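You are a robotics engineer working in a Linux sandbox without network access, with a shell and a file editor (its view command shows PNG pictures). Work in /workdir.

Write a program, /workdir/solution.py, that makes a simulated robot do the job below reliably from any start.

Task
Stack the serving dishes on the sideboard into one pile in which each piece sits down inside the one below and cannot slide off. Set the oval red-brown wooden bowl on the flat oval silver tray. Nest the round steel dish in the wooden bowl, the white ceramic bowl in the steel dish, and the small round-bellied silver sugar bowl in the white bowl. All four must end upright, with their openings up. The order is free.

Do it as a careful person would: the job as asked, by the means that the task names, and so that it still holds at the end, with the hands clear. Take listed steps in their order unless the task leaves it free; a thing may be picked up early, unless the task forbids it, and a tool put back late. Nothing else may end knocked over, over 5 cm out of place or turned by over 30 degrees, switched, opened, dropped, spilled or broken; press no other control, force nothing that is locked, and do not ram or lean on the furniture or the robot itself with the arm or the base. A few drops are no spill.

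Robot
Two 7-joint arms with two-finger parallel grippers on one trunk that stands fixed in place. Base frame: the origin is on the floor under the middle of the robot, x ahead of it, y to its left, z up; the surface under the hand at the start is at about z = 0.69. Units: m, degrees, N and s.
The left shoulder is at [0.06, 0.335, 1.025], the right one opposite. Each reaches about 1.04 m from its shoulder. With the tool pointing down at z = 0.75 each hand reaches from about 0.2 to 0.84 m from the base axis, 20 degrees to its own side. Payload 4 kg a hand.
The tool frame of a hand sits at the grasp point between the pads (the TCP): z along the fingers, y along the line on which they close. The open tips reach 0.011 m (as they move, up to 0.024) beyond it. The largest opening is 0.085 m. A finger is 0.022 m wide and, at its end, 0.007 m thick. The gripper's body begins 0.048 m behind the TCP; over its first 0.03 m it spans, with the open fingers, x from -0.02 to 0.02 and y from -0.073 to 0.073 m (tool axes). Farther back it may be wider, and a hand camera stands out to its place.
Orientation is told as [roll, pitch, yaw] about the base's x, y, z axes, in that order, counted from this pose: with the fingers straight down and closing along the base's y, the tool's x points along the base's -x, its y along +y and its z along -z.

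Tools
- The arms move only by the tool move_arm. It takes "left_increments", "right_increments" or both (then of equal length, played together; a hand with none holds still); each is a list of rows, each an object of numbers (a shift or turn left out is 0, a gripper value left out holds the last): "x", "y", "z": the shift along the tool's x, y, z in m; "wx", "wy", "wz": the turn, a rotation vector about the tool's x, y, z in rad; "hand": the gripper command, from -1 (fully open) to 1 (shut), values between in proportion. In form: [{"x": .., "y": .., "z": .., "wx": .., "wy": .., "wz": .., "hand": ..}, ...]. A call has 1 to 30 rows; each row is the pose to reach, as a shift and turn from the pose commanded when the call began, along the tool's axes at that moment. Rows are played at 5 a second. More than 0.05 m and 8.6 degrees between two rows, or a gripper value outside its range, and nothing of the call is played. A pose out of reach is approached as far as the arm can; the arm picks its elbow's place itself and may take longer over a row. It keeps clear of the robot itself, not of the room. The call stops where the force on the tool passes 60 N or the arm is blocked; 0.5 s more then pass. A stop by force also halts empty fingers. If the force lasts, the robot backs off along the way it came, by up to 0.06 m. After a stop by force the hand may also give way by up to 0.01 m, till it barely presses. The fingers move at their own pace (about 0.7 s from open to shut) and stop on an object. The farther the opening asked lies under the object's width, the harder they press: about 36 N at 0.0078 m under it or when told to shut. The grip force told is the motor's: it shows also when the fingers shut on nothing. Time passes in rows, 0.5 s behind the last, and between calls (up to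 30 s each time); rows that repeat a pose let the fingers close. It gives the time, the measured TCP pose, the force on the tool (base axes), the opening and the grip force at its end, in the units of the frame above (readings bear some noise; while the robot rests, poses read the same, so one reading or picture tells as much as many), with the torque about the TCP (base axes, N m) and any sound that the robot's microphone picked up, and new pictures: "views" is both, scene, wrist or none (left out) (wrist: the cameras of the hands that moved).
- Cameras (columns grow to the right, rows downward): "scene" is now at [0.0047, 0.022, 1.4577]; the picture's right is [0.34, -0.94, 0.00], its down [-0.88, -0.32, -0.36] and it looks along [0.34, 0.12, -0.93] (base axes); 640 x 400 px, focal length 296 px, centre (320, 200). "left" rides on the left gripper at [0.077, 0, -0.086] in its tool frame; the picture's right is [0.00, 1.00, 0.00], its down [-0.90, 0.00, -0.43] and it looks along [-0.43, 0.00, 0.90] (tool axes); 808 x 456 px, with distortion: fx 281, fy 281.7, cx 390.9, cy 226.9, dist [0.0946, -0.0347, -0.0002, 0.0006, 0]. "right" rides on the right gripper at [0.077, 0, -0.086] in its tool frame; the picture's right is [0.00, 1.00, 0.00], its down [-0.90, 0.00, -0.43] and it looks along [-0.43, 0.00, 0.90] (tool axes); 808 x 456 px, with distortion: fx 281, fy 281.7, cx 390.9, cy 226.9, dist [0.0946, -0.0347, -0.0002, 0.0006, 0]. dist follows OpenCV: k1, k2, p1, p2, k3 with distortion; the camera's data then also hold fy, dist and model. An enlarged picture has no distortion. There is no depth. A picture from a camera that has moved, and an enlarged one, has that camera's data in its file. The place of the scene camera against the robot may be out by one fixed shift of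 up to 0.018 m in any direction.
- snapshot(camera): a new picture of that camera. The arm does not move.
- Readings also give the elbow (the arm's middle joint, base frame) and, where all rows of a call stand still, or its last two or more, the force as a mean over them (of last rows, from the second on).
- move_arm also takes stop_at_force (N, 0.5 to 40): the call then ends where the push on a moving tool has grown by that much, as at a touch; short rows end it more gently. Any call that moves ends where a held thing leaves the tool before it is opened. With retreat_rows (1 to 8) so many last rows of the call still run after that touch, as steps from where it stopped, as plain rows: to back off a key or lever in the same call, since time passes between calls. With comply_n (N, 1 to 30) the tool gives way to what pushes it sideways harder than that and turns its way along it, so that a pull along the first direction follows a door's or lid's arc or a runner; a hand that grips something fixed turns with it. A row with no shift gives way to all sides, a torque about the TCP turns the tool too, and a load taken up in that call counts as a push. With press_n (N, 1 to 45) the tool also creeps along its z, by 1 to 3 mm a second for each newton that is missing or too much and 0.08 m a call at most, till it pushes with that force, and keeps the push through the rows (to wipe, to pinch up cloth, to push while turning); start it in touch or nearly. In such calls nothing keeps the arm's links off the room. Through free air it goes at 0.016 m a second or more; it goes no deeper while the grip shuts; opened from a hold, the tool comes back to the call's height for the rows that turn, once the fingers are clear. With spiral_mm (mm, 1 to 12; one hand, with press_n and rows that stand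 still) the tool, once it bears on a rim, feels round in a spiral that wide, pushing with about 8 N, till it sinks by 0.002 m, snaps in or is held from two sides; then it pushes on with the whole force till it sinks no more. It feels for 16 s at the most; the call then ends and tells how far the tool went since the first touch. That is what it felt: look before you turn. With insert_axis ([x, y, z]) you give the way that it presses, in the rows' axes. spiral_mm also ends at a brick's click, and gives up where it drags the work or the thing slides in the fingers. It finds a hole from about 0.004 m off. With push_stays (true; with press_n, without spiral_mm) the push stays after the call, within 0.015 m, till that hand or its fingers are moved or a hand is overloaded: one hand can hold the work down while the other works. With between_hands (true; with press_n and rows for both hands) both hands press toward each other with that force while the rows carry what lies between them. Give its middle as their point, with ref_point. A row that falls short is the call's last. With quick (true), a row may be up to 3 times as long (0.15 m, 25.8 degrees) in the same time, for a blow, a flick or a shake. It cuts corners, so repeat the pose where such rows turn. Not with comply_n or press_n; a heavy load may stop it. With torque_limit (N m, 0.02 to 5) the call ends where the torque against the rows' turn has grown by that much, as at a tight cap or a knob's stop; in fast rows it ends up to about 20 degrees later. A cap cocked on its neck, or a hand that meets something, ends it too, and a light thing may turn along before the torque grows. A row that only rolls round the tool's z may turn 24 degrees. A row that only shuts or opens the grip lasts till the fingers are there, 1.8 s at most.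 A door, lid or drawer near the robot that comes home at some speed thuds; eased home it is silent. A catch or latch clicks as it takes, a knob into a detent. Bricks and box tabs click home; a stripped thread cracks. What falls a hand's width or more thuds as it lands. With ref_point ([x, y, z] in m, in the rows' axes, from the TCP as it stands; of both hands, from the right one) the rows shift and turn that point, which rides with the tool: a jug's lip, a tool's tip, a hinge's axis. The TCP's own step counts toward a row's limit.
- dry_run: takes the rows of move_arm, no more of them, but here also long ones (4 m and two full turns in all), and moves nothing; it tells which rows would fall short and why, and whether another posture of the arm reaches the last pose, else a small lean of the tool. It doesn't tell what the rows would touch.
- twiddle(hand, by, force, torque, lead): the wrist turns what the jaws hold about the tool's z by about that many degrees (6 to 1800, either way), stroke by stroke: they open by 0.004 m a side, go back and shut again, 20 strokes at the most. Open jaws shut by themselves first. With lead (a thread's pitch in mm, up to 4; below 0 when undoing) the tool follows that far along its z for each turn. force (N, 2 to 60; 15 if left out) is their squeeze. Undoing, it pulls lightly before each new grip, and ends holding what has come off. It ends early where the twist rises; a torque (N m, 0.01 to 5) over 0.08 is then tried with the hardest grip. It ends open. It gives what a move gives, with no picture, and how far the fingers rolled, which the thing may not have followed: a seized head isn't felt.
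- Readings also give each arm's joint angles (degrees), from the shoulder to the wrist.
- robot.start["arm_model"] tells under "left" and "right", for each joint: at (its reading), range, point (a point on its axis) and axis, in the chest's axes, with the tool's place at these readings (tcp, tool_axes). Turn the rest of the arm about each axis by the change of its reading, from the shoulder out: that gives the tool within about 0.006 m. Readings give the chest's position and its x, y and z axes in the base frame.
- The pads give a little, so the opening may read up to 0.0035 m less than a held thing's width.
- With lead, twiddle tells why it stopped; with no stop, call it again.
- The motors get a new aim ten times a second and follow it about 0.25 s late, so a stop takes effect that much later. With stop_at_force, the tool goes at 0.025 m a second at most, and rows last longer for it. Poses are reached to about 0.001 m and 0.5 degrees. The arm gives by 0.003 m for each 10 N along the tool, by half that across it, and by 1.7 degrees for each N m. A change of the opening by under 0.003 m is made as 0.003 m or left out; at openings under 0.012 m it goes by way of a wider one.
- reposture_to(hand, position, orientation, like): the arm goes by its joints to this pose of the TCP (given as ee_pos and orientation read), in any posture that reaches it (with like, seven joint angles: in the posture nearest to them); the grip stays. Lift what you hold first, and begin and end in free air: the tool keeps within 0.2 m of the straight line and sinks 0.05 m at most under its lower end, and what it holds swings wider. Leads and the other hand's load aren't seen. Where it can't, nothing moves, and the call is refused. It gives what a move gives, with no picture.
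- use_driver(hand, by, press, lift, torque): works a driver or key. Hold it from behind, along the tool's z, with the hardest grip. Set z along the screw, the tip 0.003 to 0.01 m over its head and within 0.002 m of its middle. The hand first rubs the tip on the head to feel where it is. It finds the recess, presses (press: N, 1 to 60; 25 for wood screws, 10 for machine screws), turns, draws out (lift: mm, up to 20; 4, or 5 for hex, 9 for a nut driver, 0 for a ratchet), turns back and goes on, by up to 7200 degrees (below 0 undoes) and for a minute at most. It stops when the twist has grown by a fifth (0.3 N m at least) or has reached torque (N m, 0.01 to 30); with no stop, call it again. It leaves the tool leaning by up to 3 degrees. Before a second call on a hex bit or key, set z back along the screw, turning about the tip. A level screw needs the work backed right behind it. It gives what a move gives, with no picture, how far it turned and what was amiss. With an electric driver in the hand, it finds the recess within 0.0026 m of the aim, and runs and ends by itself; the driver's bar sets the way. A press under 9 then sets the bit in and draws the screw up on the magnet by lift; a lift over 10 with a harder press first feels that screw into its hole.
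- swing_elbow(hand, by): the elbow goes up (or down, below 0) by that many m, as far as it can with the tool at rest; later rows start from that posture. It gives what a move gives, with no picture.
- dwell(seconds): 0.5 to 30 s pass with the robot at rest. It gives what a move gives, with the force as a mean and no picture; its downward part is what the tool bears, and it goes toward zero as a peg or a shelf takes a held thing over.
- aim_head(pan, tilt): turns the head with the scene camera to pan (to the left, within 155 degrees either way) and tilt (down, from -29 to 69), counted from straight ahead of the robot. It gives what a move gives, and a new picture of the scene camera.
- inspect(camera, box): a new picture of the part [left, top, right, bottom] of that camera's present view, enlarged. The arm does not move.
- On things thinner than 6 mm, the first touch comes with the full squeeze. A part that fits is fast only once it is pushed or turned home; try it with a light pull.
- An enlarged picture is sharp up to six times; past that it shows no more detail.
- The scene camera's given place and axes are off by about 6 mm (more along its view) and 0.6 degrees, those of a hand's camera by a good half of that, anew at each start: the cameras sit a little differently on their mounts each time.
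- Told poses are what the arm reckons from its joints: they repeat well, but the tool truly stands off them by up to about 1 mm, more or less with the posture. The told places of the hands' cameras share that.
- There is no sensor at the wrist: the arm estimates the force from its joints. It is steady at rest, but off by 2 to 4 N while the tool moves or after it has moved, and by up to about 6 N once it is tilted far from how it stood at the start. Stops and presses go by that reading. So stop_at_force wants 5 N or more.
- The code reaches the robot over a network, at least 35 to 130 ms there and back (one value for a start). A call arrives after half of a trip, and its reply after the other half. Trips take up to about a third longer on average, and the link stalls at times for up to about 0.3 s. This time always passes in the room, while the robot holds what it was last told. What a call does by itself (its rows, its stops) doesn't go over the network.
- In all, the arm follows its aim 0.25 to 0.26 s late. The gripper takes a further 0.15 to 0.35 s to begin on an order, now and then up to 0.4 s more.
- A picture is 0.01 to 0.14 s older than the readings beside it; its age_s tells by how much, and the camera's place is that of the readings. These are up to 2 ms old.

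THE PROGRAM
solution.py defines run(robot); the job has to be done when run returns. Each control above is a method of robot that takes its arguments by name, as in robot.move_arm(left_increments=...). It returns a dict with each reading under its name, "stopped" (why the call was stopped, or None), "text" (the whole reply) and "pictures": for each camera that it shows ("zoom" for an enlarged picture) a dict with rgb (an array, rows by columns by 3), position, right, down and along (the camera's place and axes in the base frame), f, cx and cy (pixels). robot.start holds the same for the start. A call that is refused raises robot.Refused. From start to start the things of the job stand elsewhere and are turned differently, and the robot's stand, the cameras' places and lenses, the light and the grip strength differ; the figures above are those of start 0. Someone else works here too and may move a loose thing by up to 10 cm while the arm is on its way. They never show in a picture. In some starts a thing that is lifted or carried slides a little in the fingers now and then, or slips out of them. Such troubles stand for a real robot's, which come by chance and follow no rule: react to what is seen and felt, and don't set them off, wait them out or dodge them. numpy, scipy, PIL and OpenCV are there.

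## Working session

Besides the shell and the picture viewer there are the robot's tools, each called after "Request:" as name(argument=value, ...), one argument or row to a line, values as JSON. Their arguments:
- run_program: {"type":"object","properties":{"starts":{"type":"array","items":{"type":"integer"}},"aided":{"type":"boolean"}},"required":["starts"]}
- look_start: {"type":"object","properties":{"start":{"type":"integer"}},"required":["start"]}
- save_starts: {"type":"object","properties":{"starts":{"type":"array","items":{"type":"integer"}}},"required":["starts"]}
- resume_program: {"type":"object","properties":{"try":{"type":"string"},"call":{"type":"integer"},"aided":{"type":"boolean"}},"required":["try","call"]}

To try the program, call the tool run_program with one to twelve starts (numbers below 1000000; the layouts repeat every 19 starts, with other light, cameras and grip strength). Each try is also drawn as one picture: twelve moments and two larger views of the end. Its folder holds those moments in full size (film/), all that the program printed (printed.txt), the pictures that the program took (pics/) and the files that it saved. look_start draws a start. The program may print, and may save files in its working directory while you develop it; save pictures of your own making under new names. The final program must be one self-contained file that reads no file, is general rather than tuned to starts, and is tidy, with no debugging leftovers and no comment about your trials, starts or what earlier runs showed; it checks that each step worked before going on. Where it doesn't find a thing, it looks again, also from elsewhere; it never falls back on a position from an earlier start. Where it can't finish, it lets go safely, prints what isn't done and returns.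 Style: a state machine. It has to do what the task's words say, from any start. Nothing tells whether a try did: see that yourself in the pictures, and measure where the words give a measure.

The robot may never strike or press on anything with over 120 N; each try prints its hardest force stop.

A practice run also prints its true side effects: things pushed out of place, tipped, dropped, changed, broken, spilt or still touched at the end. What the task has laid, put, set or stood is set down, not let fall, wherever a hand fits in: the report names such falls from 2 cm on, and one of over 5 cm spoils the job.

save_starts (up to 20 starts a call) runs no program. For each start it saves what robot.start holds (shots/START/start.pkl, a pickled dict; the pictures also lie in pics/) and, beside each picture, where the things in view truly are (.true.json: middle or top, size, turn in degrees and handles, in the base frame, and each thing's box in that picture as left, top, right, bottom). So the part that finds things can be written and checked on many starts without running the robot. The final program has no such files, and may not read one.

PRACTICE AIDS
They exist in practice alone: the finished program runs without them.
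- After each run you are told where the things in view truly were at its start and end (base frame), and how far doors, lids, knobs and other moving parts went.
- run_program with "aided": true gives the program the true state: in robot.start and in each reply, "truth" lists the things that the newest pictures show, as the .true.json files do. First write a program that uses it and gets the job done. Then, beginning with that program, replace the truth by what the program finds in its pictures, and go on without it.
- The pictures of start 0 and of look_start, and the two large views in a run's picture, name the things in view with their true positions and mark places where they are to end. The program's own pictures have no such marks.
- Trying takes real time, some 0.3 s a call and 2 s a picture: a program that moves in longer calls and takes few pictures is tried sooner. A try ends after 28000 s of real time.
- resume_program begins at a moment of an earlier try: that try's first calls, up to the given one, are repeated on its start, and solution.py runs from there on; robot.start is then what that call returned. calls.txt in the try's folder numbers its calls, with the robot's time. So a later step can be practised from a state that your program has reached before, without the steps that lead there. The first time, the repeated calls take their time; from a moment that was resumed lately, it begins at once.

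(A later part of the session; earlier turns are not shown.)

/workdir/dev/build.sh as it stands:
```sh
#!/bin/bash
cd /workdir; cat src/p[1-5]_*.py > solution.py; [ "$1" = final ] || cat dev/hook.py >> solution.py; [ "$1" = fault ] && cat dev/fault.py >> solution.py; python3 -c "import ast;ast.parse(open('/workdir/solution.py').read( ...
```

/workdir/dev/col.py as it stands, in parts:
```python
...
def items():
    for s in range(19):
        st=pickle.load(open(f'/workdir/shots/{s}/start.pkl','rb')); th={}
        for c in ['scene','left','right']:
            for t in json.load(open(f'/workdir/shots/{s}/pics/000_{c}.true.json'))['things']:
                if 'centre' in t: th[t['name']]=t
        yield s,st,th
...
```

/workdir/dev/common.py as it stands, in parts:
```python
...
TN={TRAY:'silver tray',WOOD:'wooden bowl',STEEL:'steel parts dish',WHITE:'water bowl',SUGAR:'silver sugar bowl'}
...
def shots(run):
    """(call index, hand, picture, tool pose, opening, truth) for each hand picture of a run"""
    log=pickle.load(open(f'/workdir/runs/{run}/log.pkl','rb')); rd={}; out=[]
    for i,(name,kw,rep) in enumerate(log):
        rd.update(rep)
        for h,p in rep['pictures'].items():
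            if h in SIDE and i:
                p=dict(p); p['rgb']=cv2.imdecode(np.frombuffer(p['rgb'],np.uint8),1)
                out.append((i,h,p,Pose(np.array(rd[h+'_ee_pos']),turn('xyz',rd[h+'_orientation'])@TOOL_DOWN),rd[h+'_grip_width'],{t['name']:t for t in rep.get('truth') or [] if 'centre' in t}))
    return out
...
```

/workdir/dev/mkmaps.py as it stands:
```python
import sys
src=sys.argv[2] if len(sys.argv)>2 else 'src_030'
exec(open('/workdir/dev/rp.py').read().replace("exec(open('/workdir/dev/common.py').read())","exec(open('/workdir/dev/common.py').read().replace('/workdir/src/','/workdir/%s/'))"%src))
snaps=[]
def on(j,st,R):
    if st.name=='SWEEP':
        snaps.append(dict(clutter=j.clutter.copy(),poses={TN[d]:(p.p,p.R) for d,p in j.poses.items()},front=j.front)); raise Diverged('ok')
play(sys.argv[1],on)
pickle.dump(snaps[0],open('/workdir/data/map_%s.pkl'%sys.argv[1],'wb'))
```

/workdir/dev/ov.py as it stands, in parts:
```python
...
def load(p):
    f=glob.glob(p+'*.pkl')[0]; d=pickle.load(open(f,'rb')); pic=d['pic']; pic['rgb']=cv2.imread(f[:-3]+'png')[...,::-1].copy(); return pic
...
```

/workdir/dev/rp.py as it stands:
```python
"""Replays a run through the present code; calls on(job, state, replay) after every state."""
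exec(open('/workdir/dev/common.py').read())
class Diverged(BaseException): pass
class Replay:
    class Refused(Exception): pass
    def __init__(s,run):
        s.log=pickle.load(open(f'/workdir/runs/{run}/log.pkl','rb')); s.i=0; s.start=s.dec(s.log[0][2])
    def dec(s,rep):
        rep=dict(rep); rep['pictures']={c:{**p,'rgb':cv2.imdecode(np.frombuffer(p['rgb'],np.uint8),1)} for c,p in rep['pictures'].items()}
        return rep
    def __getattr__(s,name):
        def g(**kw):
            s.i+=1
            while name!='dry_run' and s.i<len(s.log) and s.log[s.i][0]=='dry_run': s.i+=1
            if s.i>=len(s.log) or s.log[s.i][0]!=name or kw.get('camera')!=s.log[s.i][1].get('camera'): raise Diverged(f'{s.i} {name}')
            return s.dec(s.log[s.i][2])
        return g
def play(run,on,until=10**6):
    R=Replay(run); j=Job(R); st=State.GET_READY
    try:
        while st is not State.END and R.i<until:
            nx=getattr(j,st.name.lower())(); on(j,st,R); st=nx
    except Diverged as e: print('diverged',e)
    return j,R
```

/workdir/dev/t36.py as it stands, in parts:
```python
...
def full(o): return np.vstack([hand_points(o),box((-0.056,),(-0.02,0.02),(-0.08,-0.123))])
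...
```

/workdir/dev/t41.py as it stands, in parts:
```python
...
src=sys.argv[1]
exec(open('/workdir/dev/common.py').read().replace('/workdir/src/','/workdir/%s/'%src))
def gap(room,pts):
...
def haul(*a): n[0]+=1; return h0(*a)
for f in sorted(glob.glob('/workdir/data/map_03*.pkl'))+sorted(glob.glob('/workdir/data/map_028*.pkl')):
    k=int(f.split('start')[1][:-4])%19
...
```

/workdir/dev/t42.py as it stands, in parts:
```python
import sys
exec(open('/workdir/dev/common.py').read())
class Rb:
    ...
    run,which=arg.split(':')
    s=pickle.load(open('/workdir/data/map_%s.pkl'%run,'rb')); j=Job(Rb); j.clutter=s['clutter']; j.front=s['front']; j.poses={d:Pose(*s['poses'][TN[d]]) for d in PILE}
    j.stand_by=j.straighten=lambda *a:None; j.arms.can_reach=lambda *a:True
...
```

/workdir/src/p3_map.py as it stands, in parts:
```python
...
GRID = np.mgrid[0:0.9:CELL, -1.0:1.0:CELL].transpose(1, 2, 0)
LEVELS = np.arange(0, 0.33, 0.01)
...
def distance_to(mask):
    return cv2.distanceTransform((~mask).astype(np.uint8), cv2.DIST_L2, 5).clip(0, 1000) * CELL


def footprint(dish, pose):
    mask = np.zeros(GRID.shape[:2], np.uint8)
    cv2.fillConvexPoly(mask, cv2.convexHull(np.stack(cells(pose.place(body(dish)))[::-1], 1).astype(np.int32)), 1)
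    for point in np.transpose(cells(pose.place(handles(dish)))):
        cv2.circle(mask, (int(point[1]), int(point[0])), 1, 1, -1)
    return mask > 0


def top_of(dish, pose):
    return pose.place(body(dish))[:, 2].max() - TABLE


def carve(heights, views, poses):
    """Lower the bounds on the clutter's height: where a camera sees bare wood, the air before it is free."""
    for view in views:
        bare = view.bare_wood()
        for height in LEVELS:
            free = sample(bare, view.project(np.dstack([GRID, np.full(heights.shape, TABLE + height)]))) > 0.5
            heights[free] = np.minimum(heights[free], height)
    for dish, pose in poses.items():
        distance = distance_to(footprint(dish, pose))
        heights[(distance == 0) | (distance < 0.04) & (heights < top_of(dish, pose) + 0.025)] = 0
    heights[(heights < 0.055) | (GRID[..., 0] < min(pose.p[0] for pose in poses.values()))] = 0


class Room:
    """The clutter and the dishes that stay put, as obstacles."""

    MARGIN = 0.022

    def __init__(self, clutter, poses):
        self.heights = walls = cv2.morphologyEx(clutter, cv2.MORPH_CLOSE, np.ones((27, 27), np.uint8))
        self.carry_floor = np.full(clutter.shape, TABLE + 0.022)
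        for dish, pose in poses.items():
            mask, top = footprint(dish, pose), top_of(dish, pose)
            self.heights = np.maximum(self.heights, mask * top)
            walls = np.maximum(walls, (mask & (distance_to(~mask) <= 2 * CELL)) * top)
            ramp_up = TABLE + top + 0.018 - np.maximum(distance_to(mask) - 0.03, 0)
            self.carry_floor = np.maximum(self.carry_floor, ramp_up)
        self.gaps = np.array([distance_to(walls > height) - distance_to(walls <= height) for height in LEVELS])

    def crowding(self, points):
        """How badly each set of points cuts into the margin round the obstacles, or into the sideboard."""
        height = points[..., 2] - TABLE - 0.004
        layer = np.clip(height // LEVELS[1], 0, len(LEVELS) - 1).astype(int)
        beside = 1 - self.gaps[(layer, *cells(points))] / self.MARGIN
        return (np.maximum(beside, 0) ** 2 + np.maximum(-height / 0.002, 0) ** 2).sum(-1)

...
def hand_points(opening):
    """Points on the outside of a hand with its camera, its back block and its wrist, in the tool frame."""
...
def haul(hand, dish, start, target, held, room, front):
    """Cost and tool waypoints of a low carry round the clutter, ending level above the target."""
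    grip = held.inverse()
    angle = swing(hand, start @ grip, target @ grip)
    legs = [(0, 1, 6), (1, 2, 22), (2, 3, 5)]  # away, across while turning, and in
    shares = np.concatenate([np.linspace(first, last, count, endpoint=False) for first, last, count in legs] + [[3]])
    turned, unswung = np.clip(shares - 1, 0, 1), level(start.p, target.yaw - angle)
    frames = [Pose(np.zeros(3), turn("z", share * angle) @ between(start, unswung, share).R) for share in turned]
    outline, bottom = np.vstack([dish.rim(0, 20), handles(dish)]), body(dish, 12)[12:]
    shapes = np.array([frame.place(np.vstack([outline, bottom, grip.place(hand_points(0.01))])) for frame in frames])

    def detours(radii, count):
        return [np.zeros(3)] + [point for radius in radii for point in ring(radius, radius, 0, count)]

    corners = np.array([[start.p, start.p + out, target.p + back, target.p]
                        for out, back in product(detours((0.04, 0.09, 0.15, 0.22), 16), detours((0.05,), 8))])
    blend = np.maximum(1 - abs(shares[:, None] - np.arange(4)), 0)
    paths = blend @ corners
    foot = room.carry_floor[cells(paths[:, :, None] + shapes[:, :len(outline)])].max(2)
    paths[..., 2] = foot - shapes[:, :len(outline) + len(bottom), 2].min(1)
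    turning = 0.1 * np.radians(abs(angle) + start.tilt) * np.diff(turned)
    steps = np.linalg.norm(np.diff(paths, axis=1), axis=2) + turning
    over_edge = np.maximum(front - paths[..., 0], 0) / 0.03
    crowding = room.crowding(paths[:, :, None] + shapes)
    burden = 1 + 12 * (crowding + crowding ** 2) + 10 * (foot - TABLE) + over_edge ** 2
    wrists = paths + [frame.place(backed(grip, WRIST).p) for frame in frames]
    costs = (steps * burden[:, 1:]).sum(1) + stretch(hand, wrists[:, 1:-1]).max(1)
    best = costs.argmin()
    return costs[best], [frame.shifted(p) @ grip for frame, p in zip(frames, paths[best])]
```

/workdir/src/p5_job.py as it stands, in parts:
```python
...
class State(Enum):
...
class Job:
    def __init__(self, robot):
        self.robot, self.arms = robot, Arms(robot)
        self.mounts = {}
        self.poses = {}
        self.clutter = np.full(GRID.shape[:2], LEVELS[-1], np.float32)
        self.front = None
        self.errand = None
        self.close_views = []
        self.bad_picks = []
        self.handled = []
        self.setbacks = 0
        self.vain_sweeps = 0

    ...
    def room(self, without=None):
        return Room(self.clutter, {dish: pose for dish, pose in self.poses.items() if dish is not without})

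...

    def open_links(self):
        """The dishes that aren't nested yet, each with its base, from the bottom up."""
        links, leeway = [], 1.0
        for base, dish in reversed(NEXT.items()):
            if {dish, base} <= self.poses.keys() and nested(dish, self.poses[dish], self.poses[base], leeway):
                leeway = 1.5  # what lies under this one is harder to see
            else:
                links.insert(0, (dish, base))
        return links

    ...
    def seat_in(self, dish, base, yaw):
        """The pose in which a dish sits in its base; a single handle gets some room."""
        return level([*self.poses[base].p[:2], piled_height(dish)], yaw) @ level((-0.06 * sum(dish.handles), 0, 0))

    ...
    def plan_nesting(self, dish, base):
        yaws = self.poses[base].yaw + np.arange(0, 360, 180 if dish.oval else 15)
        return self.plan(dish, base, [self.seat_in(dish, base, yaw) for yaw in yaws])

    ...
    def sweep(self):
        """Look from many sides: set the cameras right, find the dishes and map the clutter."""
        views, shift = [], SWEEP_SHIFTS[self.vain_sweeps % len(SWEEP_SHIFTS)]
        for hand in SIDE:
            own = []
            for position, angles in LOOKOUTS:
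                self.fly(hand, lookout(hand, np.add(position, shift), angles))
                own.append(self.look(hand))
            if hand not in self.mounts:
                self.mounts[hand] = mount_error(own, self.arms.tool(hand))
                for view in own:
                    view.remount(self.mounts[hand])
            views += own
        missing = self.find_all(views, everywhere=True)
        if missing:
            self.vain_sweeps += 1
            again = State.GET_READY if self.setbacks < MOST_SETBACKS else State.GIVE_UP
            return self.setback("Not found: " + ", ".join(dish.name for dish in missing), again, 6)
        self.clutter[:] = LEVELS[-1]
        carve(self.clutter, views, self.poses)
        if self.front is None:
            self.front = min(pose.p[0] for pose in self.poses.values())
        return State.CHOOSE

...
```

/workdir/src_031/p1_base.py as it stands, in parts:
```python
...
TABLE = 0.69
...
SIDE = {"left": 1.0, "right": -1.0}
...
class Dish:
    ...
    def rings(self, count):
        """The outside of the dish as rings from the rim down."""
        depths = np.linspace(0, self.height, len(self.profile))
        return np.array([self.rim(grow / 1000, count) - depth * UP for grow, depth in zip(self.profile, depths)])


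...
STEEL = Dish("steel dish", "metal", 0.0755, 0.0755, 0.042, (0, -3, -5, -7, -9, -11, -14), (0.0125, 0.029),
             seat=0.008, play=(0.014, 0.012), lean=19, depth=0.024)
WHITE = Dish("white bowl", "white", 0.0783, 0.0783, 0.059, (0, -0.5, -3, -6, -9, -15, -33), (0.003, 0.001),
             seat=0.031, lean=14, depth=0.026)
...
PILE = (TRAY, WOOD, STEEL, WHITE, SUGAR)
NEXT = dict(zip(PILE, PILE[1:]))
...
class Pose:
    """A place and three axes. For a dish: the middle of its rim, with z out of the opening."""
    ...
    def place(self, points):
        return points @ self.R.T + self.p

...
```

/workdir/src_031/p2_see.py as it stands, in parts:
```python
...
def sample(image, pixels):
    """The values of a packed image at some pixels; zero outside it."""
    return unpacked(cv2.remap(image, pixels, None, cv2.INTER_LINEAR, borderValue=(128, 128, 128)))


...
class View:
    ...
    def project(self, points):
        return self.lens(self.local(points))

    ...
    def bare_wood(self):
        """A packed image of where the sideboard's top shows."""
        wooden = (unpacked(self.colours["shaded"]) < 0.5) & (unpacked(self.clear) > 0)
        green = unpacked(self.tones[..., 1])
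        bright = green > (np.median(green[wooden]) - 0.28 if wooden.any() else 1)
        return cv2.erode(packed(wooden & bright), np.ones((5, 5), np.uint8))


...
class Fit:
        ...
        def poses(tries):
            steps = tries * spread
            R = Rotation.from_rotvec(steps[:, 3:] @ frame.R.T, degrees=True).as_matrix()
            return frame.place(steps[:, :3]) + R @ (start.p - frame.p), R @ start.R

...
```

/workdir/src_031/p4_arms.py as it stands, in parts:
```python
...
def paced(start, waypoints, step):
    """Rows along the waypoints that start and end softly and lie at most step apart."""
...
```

View /workdir/dev/a.png

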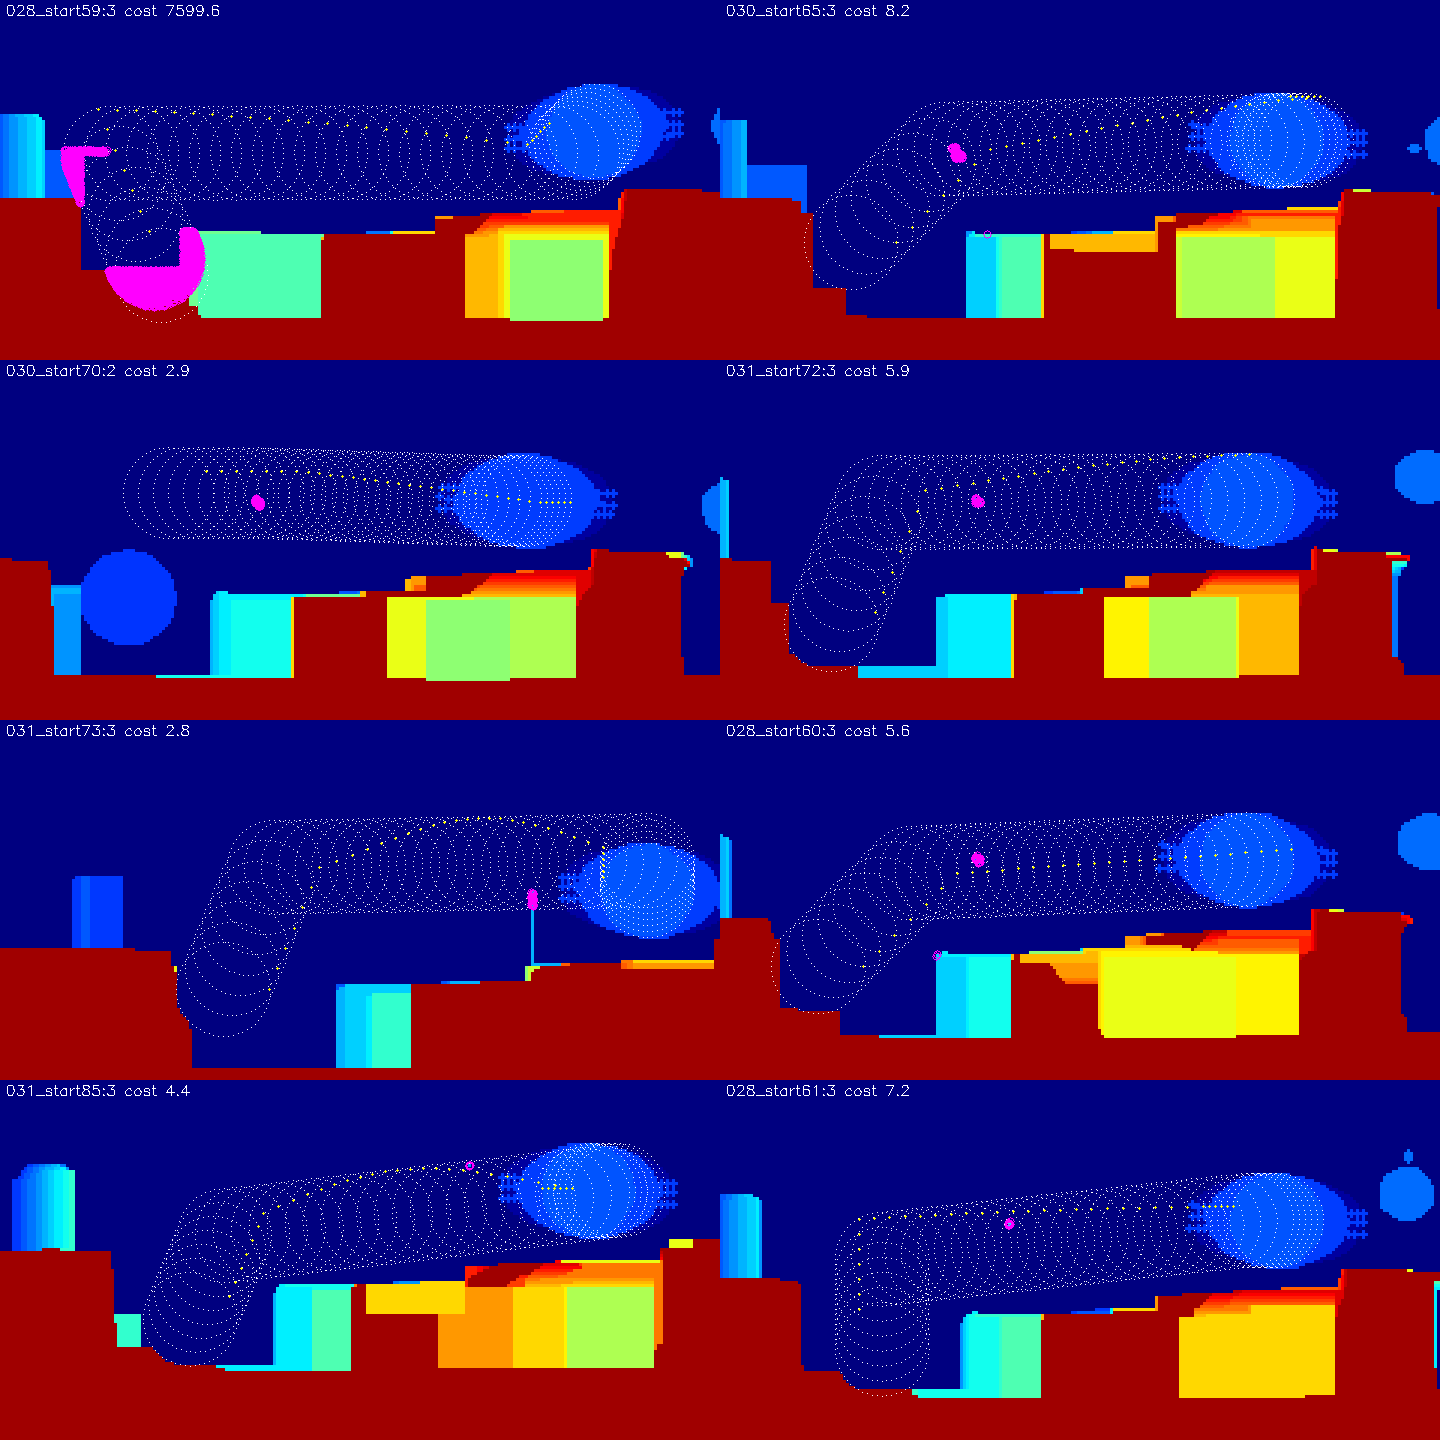

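```bash
cd /workdir && python3 - <<'E'
p='/workdir/src/p3_map.py'; s=open(p).read()
old=s[s.index("def carve(heights, views, poses):"):s.index("class Room:")]
new='''def carve(bounds, views, poses):
    """Lower the bounds on the clutter's height: where a camera sees bare wood, the air before it is free."""
    for view in views:
        bare = view.bare_wood()
        for height in LEVELS:
            free = sample(bare, view.project(np.dstack([GRID, np.full(bounds.shape, TABLE + height)]))) > 0.5
            bounds[free] = np.minimum(bounds[free], height)
    for dish, pose in poses.items():
        distance = distance_to(footprint(dish, pose))
        bounds[(distance == 0) | (distance < 0.04) & (bounds < top_of(dish, pose) + 0.025)] = 0
    bounds[(bounds < 0.055) | (GRID[..., 0] < min(pose.p[0] for pose in poses.values()))] = 0


def solid(bounds, poses):
    """The clutter's heights, with open frames and narrow gaps filled, except round the dishes, and with no specks."""
    filled = cv2.morphologyEx(bounds, cv2.MORPH_CLOSE, np.ones((27, 27), np.uint8))
    near_dish = distance_to(np.any([footprint(dish, pose) for dish, pose in poses.items()], 0)) < 0.02
    return cv2.morphologyEx(np.where(near_dish, bounds, filled), cv2.MORPH_OPEN, np.ones((3, 3), np.uint8))


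'''
s=s.replace(old,new)
s=s.replace("self.heights = walls = cv2.morphologyEx(clutter, cv2.MORPH_CLOSE, np.ones((27, 27), np.uint8))","self.heights = walls = clutter")
open(p,'w').write(s)
p='/workdir/src/p5_job.py'; s=open(p).read()
s=s.replace("""        self.clutter = np.full(GRID.shape[:2], LEVELS[-1], np.float32)
""","""        self.bounds = np.full(GRID.shape[:2], LEVELS[-1], np.float32)
        self.clutter = self.bounds.copy()
""")
s=s.replace("""        self.clutter[:] = LEVELS[-1]
        carve(self.clutter, views, self.poses)
""","""        self.bounds[:] = LEVELS[-1]
        self.map_clutter(views)
""")
s=s.replace("""        carve(self.clutter, views, self.poses)
        return State.CHOOSE
""","""        self.map_clutter(views)
        return State.CHOOSE
""")
s=s.replace("""    def open_links(self):
""","""    def map_clutter(self, views):
        carve(self.bounds, views, self.poses)
        self.clutter = solid(self.bounds, self.poses)

    def open_links(self):
""")
open(p,'w').write(s)
E
cd dev; sed -i "s/j.clutter=s\['clutter'\]; j.front=s\['front'\]; j.poses={d:Pose(\*s\['poses'\]\[TN\[d\]\]) for d in PILE}/&; j.clutter=solid(j.clutter,j.poses) if 'solid' in globals() else j.clutter/" t41.py t42.py
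sed -i "s#^for f in sorted(glob.glob('/workdir/data/map_03\*.pkl'))+sorted(glob.glob('/workdir/data/map_028\*.pkl')):#for f in sorted(glob.glob('/workdir/data/map_*.pkl'),reverse=True)[int(sys.argv[2])::2]:#" t41.py
(OMP_NUM_THREADS=1 timeout 500 python3 t41.py src 0 > o1.txt &  OMP_NUM_THREADS=1 timeout 500 python3 t41.py src 1 > o2.txt; wait); cat o1.txt o2.txt | sort -n -s -k1,1
```

```text
 0 r-166 g 99 99 40 s0 l0.3 | r -90 g 81 25 40 s0 l0.6 | r-135 g 25 45 11 s0 l0.7 | l 135 g 25 35 45 s0 l0.2 34 7s
 1 r 148 g 99 99 35 s1 l0.3 | r -90 g 25 22 40 s0 l0.7 | r 120 g 36  7 14 s0 l0.8 | l-150 g 71 41 43 s0 l0.3 41 8s
 1 r 149 g 99 99 30 s1 l0.3 | r -90 g 25 25 40 s0 l0.7 | r 120 g 33 11 10 s0 l0.8 | l-150 g 60 37 43 s0 l0.3 40 9s
 1 r 149 g 99 99 32 s1 l0.3 | r -90 g 25 20 37 s0 l0.7 | r 135 g 30 -5 11 s1 l0.8 | l-150 g 60 35 43 s0 l0.3 40 7s
 2 r 138 g 99 86 14 s3 l0.5 | r-105 g 21 25 20 s0 l0.8 | r-150 g 20 25 14 s1 l0.9 | l 162 g 48 50 40 s0 l0.3 48 10s
 2 r 139 g 99 86 14 s2 l0.5 | r-105 g 18 16 20 s0 l0.8 | r-150 g 20 25 -5 s2 l0.9 | l 162 g 43 50 35 s0 l0.3 49 10s
 3 r 130 g 99 99 38 s0 l0.3 | r -90 g 25 25 40 s0 l0.7 | r  75 g 25 11 10 s0 l0.9 | l-174 g 35 38 38 s0 l0.3 48 8s
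 3 r 128 g 99 99 38 s0 l0.3 | r -90 g 25 25 35 s0 l0.7 | r  75 g 30 15 10 s0 l0.9 | l-177 g 45 45 35 s0 l0.3 48 10s
 4 r 149 g 99 99 33 s0 l0.4 | r -90 g 53 21 40 s0 l0.6 | r-150 g 20 35 15 s2 l0.8 | l-123 g 30 18 57 s0 l0.2 33 7s
 4 r 149 g 99 99 30 s0 l0.4 | r -90 g 49 20 40 s0 l0.6 | r-150 g 20 40  7 s2 l0.8 | l-123 g 30 20 57 s0 l0.2 33 7s
 4 r 149 g 99 99 30 s0 l0.4 | r -90 g 53 20 40 s0 l0.6 | r-150 g 20 40 10 s2 l0.8 | l-123 g 30 25 59 s0 l0.2 34 7s
 4 r 149 g 99 99 30 s0 l0.4 | r -90 g 49 20 40 s0 l0.6 | r-150 g 20 35  7 s2 l0.8 | l-123 g 25 25 53 s0 l0.2 32 6s
 5 l-159 g 99 99 38 s0 l0.3 | r -90 g 57 25 45 s0 l0.6 | r 120 g 39 54 27 s0 l0.8 | l 144 g 60 49 49 s0 l0.3 46 8s
 5 l-159 g 99 99 39 s0 l0.3 | r -90 g 61 25 45 s0 l0.6 | r-150 g 27 43 15 s0 l0.8 | l-171 g 50 49 57 s0 l0.3 46 9s
 6 r 171 g 99 99 40 s0 l0.4 | r-105 g 40 15 20 s0 l0.9 | r-150 g 15 36 20 s3 l0.8 | l 132 g 25 35 45 s0 l0.2 33 7s
 6 r 170 g 99 99 40 s0 l0.4 | r-105 g 20 15 18 s0 l0.9 | r-150 g 15 11  5 s1 l0.9 | l 132 g 21 29 38 s0 l0.2 24 5s
 7 r 133 g 99 99 40 s4 l0.4 | r   0 g 20 18 40 s0 l0.8 | r 120 g 20  7 11 s1 l0.8 | l 162 g 43 26 40 s0 l0.4 55 11s
 7 r 133 g 99 99 39 s3 l0.4 | r   0 g 20 18 40 s0 l0.8 | r 120 g 25 14 10 s1 l0.8 | l 162 g 39 30 40 s0 l0.4 55 10s
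 8 l  63 g 42 65 10 s0 l0.6 | r-120 g 38 25 15 s0 l0.9 | r 120 g 63 39 15 s0 l0.8 | l 132 g 25 30 40 s0 l0.3 35 7s
 8 l  62 g  5 60 10 s0 l0.6 | r-120 g 38 25 32 s0 l0.9 | r 120 g 60 43 15 s0 l0.8 | l 147 g 21 30 36 s0 l0.3 35 7s
 9 r  19 g 16 35 14 s1 l0.5 | r  30 g 18 20 45 s0 l0.7 | r 120 g  7 22 15 s3 l0.9 | l 171 g 43 35 25 s0 l0.4 67 12s
 9 r  18 g 10 40 15 s1 l0.5 | r-105 g 27 20 10 s1 l0.7 | r 120 g 10 22 16 s4 l0.9 | l 156 g 46 35 25 s0 l0.4 66 13s
10 r 148 g 99 99 31 s0 l0.3 | r  15 g 29 22 40 s0 l0.8 | r 135 g 39 29 10 s1 l0.9 | l-171 g 30 40 47 s0 l0.3 33 7s
10 r 149 g 99 99 35 s0 l0.3 | r  15 g 30 21 38 s0 l0.8 | r-165 g 35 40 14 s2 l0.8 | l-171 g 30 35 47 s0 l0.3 33 7s
10 r 148 g 99 99 36 s0 l0.3 | r-105 g 18 22 21 s0 l0.8 | r 135 g 15 15 18 s2 l0.8 | l-168 g 25 35 46 s0 l0.3 32 6s
11 r 133 g 99 99 18 s0 l0.5 | r -90 g 62 40 46 s0 l0.7 | r  90 g 25 11  5 s0 l1.0 | l 114 g 44 30 60 s0 l0.2 28 6s
12 r 158 g 99 99 65 s2 l0.4 | r  30 g 43 32 35 s0 l0.7 | r-165 g 15 32 10 s3 l0.8 | l 171 g 60 35 50 s0 l0.4 39 8s
12 r 158 g 99 99 65 s2 l0.4 | r  30 g 44 20 45 s0 l0.7 | r-165 g 15 33 10 s3 l0.8 | l 174 g 60 40 49 s0 l0.4 38 8s
12 r 160 g 99 99 65 s3 l0.3 | r  30 g 40 26 50 s0 l0.7 | r 120 g 25 25 15 s1 l0.8 | l 159 g 65 45 55 s0 l0.4 37 8s
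12 r 157 g 99 99 65 s2 l0.3 | r  30 g 43 20 35 s0 l0.7 | r 135 g 35 11 15 s1 l0.8 | l 174 g 60 45 53 s0 l0.4 36 7s
13 r 129 g 99 99 31 s0 l0.3 | r -90 g 43 25 41 s0 l0.6 | r 105 g 15 35 21 s0 l0.7 | l -66 g 25 20 40 s0 l0.4 42 9s
13 r 130 g 99 99 35 s0 l0.3 | r -90 g 43 25 40 s0 l0.6 | r-150 g 32 40 20 s0 l0.8 | l -66 g 21 15 35 s0 l0.4 45 9s
14 r 142 g 99 99 35 s2 l0.4 | r -90 g 48 25 35 s0 l0.7 | r 105 g 25 25 30 s0 l0.8 | l 177 g 38 44 43 s0 l0.3 37 7s
14 r 141 g 99 99 35 s2 l0.4 | r -90 g 48 25 40 s0 l0.7 | r-150 g 43 46 25 s2 l0.8 | l 180 g 37 45 45 s0 l0.3 37 8s
15 r 129 g 99 99 30 s0 l0.3 | r -90 g 39 25 40 s0 l0.7 | r 120 g 35 36 18 s0 l0.8 | l 165 g 69 51 48 s0 l0.3 41 9s
15 r 129 g 99 99 30 s0 l0.3 | r -90 g 36 20 38 s0 l0.7 | r 120 g 36 37 14 s0 l0.8 | l 165 g 71 40 49 s0 l0.3 44 9s
16 r-155 g 99 99 40 s0 l0.3 | r -90 g 36 25 40 s0 l0.7 | r 150 g 70 90 20 s0 l0.8 | l -66 g 15 25 45 s0 l0.3 34 7s
16 r-155 g 99 99 33 s0 l0.3 | r -90 g 39 25 40 s0 l0.7 | r 150 g 75 92 20 s0 l0.8 | l -63 g 15 25 45 s0 l0.3 29 7s
17 l 180 g 99 99 35 s1 l0.5 | r-120 g 21 25 40 s0 l0.7 | r 120 g 55 60 14 s0 l0.8 | l 144 g 75 55 49 s0 l0.3 46 9s
18 r-167 g 99 99 30 s4 l0.4 | r -30 g 49 18 40 s0 l0.7 | r  45 g 25 29 20 s0 l0.9 | l-177 g 84 78 45 s0 l0.3 70 14s
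```

```bash
cd /workdir/dev && cat > t43.py <<'E'
import sys
src=sys.argv[1]
exec(open('/workdir/dev/common.py').read().replace('/workdir/src/','/workdir/%s/'%src))
class Rb:
    start={h+k:v for h in SIDE for k,v in (('_ee_pos',[0.42,0.3*SIDE[h],1.1]),('_orientation',[0,0,127*SIDE[h]]))}
res=[]
for f in sorted(glob.glob('/workdir/data/map_*.pkl'),reverse=True):
    k=int(f.split('start')[1][:-4])%19
    tr=T[k] if isinstance(T[k],dict) else {t['name']:t for t in T[k]}
    pep=np.array(tr['top left small parts cabinet drawer']['centre'][:2])+(-0.007,0.344)
    s=pickle.load(open(f,'rb')); j=Job(Rb); j.clutter=s['clutter']; j.front=s['front']; j.poses={d:Pose(*s['poses'][TN[d]]) for d in PILE}
    if 'solid' in globals(): j.clutter=solid(j.clutter,j.poses)
    j.stand_by=j.straighten=lambda *a:None; j.arms.can_reach=lambda *a:True
    for base,d in list(NEXT.items())[:2]: j.poses[d]=j.seat_in(d,base,j.poses[base].yaw)
    d=WHITE; e=j.plan_nesting(d,STEEL); room=j.room(d)
    c,route=haul(e.hand,d,e.origin,e.target,e.held,room,j.front)
    dense=paced(route[0],route,0.005)
    shape=np.vstack([e.held.place(d.rings(90).reshape(-1,3)),hand_points(0.01)])
    P=np.array([t.place(shape) for t in dense])
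    g=min(np.where(P[...,2]<0.785,np.linalg.norm(P[...,:2]-q,axis=-1),9).min() for q in (pep,pep+(0.012,0.05)))-0.018
    res.append((round(g*1000),k))
print(src,sorted(res))
E
(OMP_NUM_THREADS=1 timeout 500 python3 t43.py src_031 > o1.txt &  OMP_NUM_THREADS=1 timeout 500 python3 t43.py src > o2.txt; wait); cat o1.txt o2.txt; python3 - <<'E'
import pickle
T=pickle.load(open('/workdir/dev/truth19.pkl','rb'))
for k in range(19):
    tr=T[k] if isinstance(T[k],dict) else {t['name']:t for t in T[k]}
    if 'pepper shaker' in tr: print(tr['pepper shaker']); break
E
```

```text
src_031 [(-17, 9), (-5, 12), (-1, 1), (0, 0), (1, 12), (5, 7), (7, 7), (9, 15), (10, 1), (10, 15), (11, 1), (11, 2), (11, 17), (12, 5), (12, 10), (13, 3), (13, 10), (14, 5), (14, 10), (15, 3), (18, 8), (19, 2), (19, 13), (20, 8), (20, 11), (21, 12), (21, 12), (21, 13), (24, 4), (24, 4), (24, 4), (24, 16), (25, 4), (27, 9), (29, 14), (30, 6), (30, 14), (30, 16), (31, 6), (50, 18)]
src [(3, 10), (5, 7), (5, 12), (6, 12), (7, 7), (8, 12), (9, 4), (9, 4), (9, 4), (9, 9), (9, 12), (9, 15), (10, 1), (10, 4), (10, 15), (11, 0), (11, 1), (11, 2), (12, 5), (12, 9), (13, 10), (14, 10), (15, 6), (18, 1), (19, 2), (19, 8), (19, 13), (20, 8), (20, 13), (24, 16), (25, 16), (26, 6), (27, 14), (29, 14), (39, 17), (40, 5), (80, 11), (87, 3), (89, 3), (111, 18)]
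{'name': 'pepper shaker', 'centre': [0.602, -0.181, 0.734], 'size': [0.042, 0.042, 0.088], 'yaw': -90.0, 'tilt': 0, 'foot_top_z': [0.69, 0.778], 'box': [469, 182, 521, 233]}
```

```bash
cd /workdir && python3 - <<'E'
p='/workdir/src/p3_map.py'; s=open(p).read()
s=s.replace('''    MARGIN = 0.022

''','')
s=s.replace('''    def crowding(self, points):
        """How badly each set of points cuts into the margin round the obstacles, or into the sideboard."""''','''    def crowding(self, points, margin=0.022):
        """How badly each set of points cuts into a margin round the obstacles, or into the sideboard."""''')
s=s.replace("/ self.MARGIN","/ margin")
s=s.replace("crowding = room.crowding(paths[:, :, None] + shapes)","crowding = room.crowding(paths[:, :, None] + shapes, 0.04)")
s=s.replace("legs = [(0, 1, 6), (1, 2, 22), (2, 3, 5)]","legs = [(0, 1, 9), (1, 2, 22), (2, 3, 4)]")
open(p,'w').write(s)
E
cd dev; (OMP_NUM_THREADS=1 timeout 560 python3 t43.py src > o3.txt &  OMP_NUM_THREADS=1 timeout 560 python3 t41.py src 0 > o1.txt; wait); cat o3.txt; sort -n -s -k1,1 o1.txt
```

```text
src [(8, 7), (9, 15), (10, 1), (10, 15), (11, 1), (11, 7), (14, 9), (14, 10), (14, 12), (15, 6), (17, 9), (19, 2), (19, 10), (20, 11), (24, 4), (24, 4), (24, 4), (25, 4), (26, 1), (26, 2), (26, 13), (27, 14), (29, 0), (30, 14), (31, 6), (31, 10), (39, 5), (39, 17), (40, 5), (43, 3), (46, 3), (47, 8), (47, 8), (47, 16), (49, 12), (49, 16), (50, 12), (51, 12), (52, 13), (133, 18)]
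 0 r-166 g 99 99 40 s0 l0.3 | r -90 g 81 25 45 s0 l0.6 | r-135 g 25 35 22 s0 l0.8 | l 135 g 25 37 49 s0 l0.3 37 8s
 2 r 138 g 99 99 32 s3 l0.5 | r-105 g 21 25 37 s0 l0.8 | r-150 g 20 25 18 s1 l0.9 | l 162 g 48 50 40 s0 l0.3 58 10s
 2 r 139 g 99 99 30 s3 l0.5 | r-105 g 18 25 36 s0 l0.8 | r-150 g 20 25 -5 s4 l0.9 | l 162 g 43 50 37 s0 l0.3 58 11s
 3 r 130 g 99 99 38 s0 l0.3 | r -90 g 25 25 45 s0 l0.7 | r 105 g 35-10 20 s0 l0.8 | l-174 g 35 45 45 s0 l0.3 55 11s
 4 r 149 g 99 99 35 s0 l0.4 | r -90 g 53 25 40 s0 l0.6 | r-150 g 20 25 18 s3 l0.8 | l-123 g 30 35 55 s0 l0.2 35 7s
 4 r 149 g 99 99 35 s0 l0.4 | r -90 g 49 25 40 s0 l0.6 | r-150 g 20 25 18 s3 l0.8 | l-123 g 30 35 55 s0 l0.3 36 7s
 5 l-159 g 99 99 38 s0 l0.3 | r -90 g 57 25 45 s0 l0.6 | r 120 g 39 54 27 s0 l0.8 | l 144 g 60 53 49 s0 l0.3 47 9s
 6 r 171 g 99 99 40 s0 l0.4 | r-105 g 40 22 35 s1 l0.8 | r-150 g 15 36 20 s3 l0.8 | l 132 g 25 45 55 s0 l0.3 37 7s
 7 r 133 g 99 99 40 s4 l0.4 | r   0 g 20 21 45 s0 l0.8 | r 120 g 20 10 11 s1 l0.9 | l 177 g 36 38 45 s0 l0.4 60 12s
 8 l  63 g 42 65 30 s1 l0.6 | r-120 g 38 25 15 s0 l0.9 | r 105 g 36 22 15 s0 l0.8 | l 147 g 22 37 45 s0 l0.3 44 9s
 9 r  19 g 16 25 25 s1 l0.8 | l 120 g 99 25 41 s0 l0.7 | r 120 g  7 22 18 s4 l0.9 | l 171 g 43 45 38 s0 l0.4 67 12s
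10 r 148 g 99 99 38 s0 l0.3 | r  15 g 29 22 45 s0 l0.8 | r 120 g  5 15 18 s1 l0.8 | l-171 g 30 40 47 s0 l0.3 36 7s
10 r 149 g 99 99 35 s0 l0.3 | r  15 g 30 21 38 s0 l0.8 | r-165 g 35 40 14 s2 l0.8 | l-171 g 30 45 46 s0 l0.3 35 7s
12 r 158 g 99 99 65 s2 l0.4 | r  30 g 43 42 42 s0 l0.7 | r 120 g 20 27 21 s1 l0.8 | l 171 g 60 70 75 s0 l0.4 41 8s
12 r 158 g 99 99 65 s2 l0.3 | r  30 g 44 37 40 s0 l0.7 | r 120 g 20 21 18 s1 l0.8 | l 174 g 60 40 50 s0 l0.4 41 8s
13 r 129 g 99 99 36 s0 l0.3 | r -90 g 43 25 35 s0 l0.7 | r 105 g 15 45 31 s0 l0.8 | l 114 g 36 30 45 s0 l0.4 42 8s
14 r 142 g 99 99 38 s2 l0.4 | r -90 g 48 25 40 s0 l0.7 | r 105 g 25 25 35 s0 l0.8 | l 177 g 38 44 43 s0 l0.3 39 8s
15 r 129 g 99 99 36 s0 l0.3 | r -90 g 39 29 40 s0 l0.7 | r 120 g 35 38 18 s0 l0.8 | l-165 g 51 45 49 s0 l0.3 47 9s
16 r-155 g 99 99 40 s0 l0.3 | r -90 g 36 25 45 s0 l0.7 | r 150 g 70 90 20 s0 l0.8 | l -66 g 15 35 47 s0 l0.3 41 8s
17 l 180 g 99 99 35 s1 l0.5 | r-120 g 21 25 40 s0 l0.8 | r 120 g 55 60 14 s0 l0.8 | l 144 g 75 55 49 s0 l0.3 53 10s
```

```bash
cd /workdir && python3 - <<'E'
p='/workdir/src/p3_map.py'; s=open(p).read()
s=s.replace("def crowding(self, points, margin=0.022):","def crowding(self, points, margin=0.022, power=2):")
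s=s.replace("(np.maximum(beside, 0) ** 2 + np.maximum(-height","(np.maximum(beside, 0) ** power + np.maximum(-height")
s=s.replace("""    crowding = room.crowding(paths[:, :, None] + shapes, 0.04)
    burden = 1 + 12 * (crowding + crowding ** 2) + 10 * (foot - TABLE) + over_edge ** 2
""","""    burden = 1 + 100 * room.crowding(paths[:, :, None] + shapes, 0.04, 4) + 10 * (foot - TABLE) + over_edge ** 2
""")
open(p,'w').write(s)
E
cd dev; (OMP_NUM_THREADS=1 timeout 560 python3 t43.py src > o3.txt &  OMP_NUM_THREADS=1 timeout 560 python3 t41.py src 0 > o1.txt; wait); cat o3.txt; sort -n -s -k1,1 o1.txt
```

```text
src [(8, 7), (9, 15), (10, 1), (10, 15), (11, 7), (14, 9), (14, 10), (14, 12), (14, 12), (15, 6), (17, 9), (18, 10), (19, 1), (19, 2), (19, 10), (19, 13), (20, 11), (21, 12), (21, 13), (24, 4), (24, 4), (24, 4), (25, 4), (26, 1), (26, 2), (27, 14), (28, 14), (29, 0), (31, 6), (39, 5), (39, 17), (40, 5), (43, 3), (46, 3), (47, 8), (47, 8), (47, 16), (49, 16), (51, 12), (133, 18)]
 0 r-166 g 99 99 40 s0 l0.3 | r -90 g 81 25 45 s0 l0.6 | r-135 g 25 35 22 s0 l0.8 | l 135 g 25 31 42 s0 l0.2 37 9s
 2 r 138 g 99 86 14 s3 l0.5 | r-105 g 21 25 37 s0 l0.8 | r-150 g 20 25 18 s1 l0.9 | l 162 g 48 50 40 s0 l0.3 54 12s
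 2 r 139 g 99 86 14 s2 l0.5 | r-105 g 18 25 36 s0 l0.8 | r-150 g 20 25 -5 s4 l0.9 | l 162 g 43 50 35 s0 l0.3 57 12s
 3 r 130 g 99 99 38 s0 l0.3 | r -90 g 25 25 35 s0 l0.7 | r 105 g 37 27 16 s0 l0.8 | l 171 g 49 40 38 s0 l0.3 52 12s
 4 r 149 g 99 99 35 s0 l0.4 | r -90 g 53 25 40 s0 l0.6 | r-150 g 20 25 18 s3 l0.8 | l-123 g 30 35 55 s0 l0.2 34 8s
 4 r 149 g 99 99 35 s0 l0.4 | r -90 g 49 25 40 s0 l0.6 | r-150 g 20 25 18 s3 l0.8 | l-123 g 30 31 54 s0 l0.2 35 8s
 5 l-159 g 99 99 38 s0 l0.3 | r -90 g 57 25 45 s0 l0.6 | r 120 g 39 54 27 s0 l0.8 | l 144 g 60 53 49 s0 l0.3 47 11s
 6 r 171 g 99 99 40 s0 l0.4 | r-105 g 40 22 33 s1 l0.9 | r-150 g 15 36 20 s3 l0.8 | l 132 g 25 35 45 s0 l0.2 36 9s
 7 r 133 g 99 99 40 s4 l0.4 | r   0 g 20 21 45 s0 l0.8 | r 120 g 20 10 11 s1 l0.9 | l 177 g 36 38 45 s0 l0.4 59 13s
 8 l  63 g 42 65 30 s1 l0.6 | r-120 g 38 25 15 s0 l0.9 | r 105 g 36 22 15 s0 l0.8 | l 147 g 22 37 45 s0 l0.3 40 9s
 9 r  19 g 16 25 25 s1 l0.8 | l 120 g 99 25 41 s0 l0.7 | r 120 g  7 22 18 s4 l0.9 | l-174 g 51 38 31 s0 l0.4 67 14s
10 r 148 g 99 99 35 s0 l0.3 | r  15 g 29 22 40 s0 l0.8 | r 135 g 39 55 18 s2 l0.9 | l-171 g 30 40 47 s0 l0.3 34 8s
10 r 149 g 99 99 35 s0 l0.3 | r  15 g 30 21 38 s0 l0.8 | r-165 g 35 40 14 s2 l0.8 | l-171 g 30 35 47 s0 l0.3 34 8s
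12 r 158 g 99 99 65 s2 l0.4 | r  30 g 43 42 42 s0 l0.7 | r-165 g 15 22 21 s4 l0.9 | l 171 g 60 70 75 s0 l0.4 40 9s
12 r 158 g 99 99 65 s2 l0.3 | r  30 g 44 32 46 s0 l0.7 | r 120 g 20 21 18 s1 l0.8 | l 174 g 60 40 50 s0 l0.4 40 9s
13 r 129 g 99 99 36 s0 l0.3 | r -90 g 43 25 35 s0 l0.7 | r 105 g 15 35 21 s0 l0.7 | l 114 g 36 30 45 s0 l0.4 42 9s
14 r 142 g 99 99 38 s2 l0.4 | r -90 g 48 25 40 s0 l0.7 | r 105 g 25 35 32 s0 l0.8 | l 177 g 38 44 43 s0 l0.3 38 8s
15 r 129 g 99 99 36 s0 l0.3 | r -90 g 39 29 40 s0 l0.7 | r 120 g 35 36 18 s0 l0.8 | l-165 g 51 45 49 s0 l0.3 46 10s
16 r-155 g 99 99 40 s0 l0.3 | r -90 g 36 25 45 s0 l0.7 | r 150 g 70 90 20 s0 l0.8 | l -66 g 15 35 47 s0 l0.3 41 9s
17 l 180 g 99 99 35 s1 l0.5 | r-120 g 21 25 40 s0 l0.7 | r 120 g 55 60 14 s0 l0.8 | l 144 g 75 55 49 s0 l0.3 52 12s
```

```bash
cd /workdir && dev/build.sh && awk 'length>120' src/*.py; sed -i 's/clutter=j.clutter.copy()/clutter=getattr(j,"bounds",j.clutter).copy()/' dev/mkmaps.py
```

```text
1399 solution.py
```

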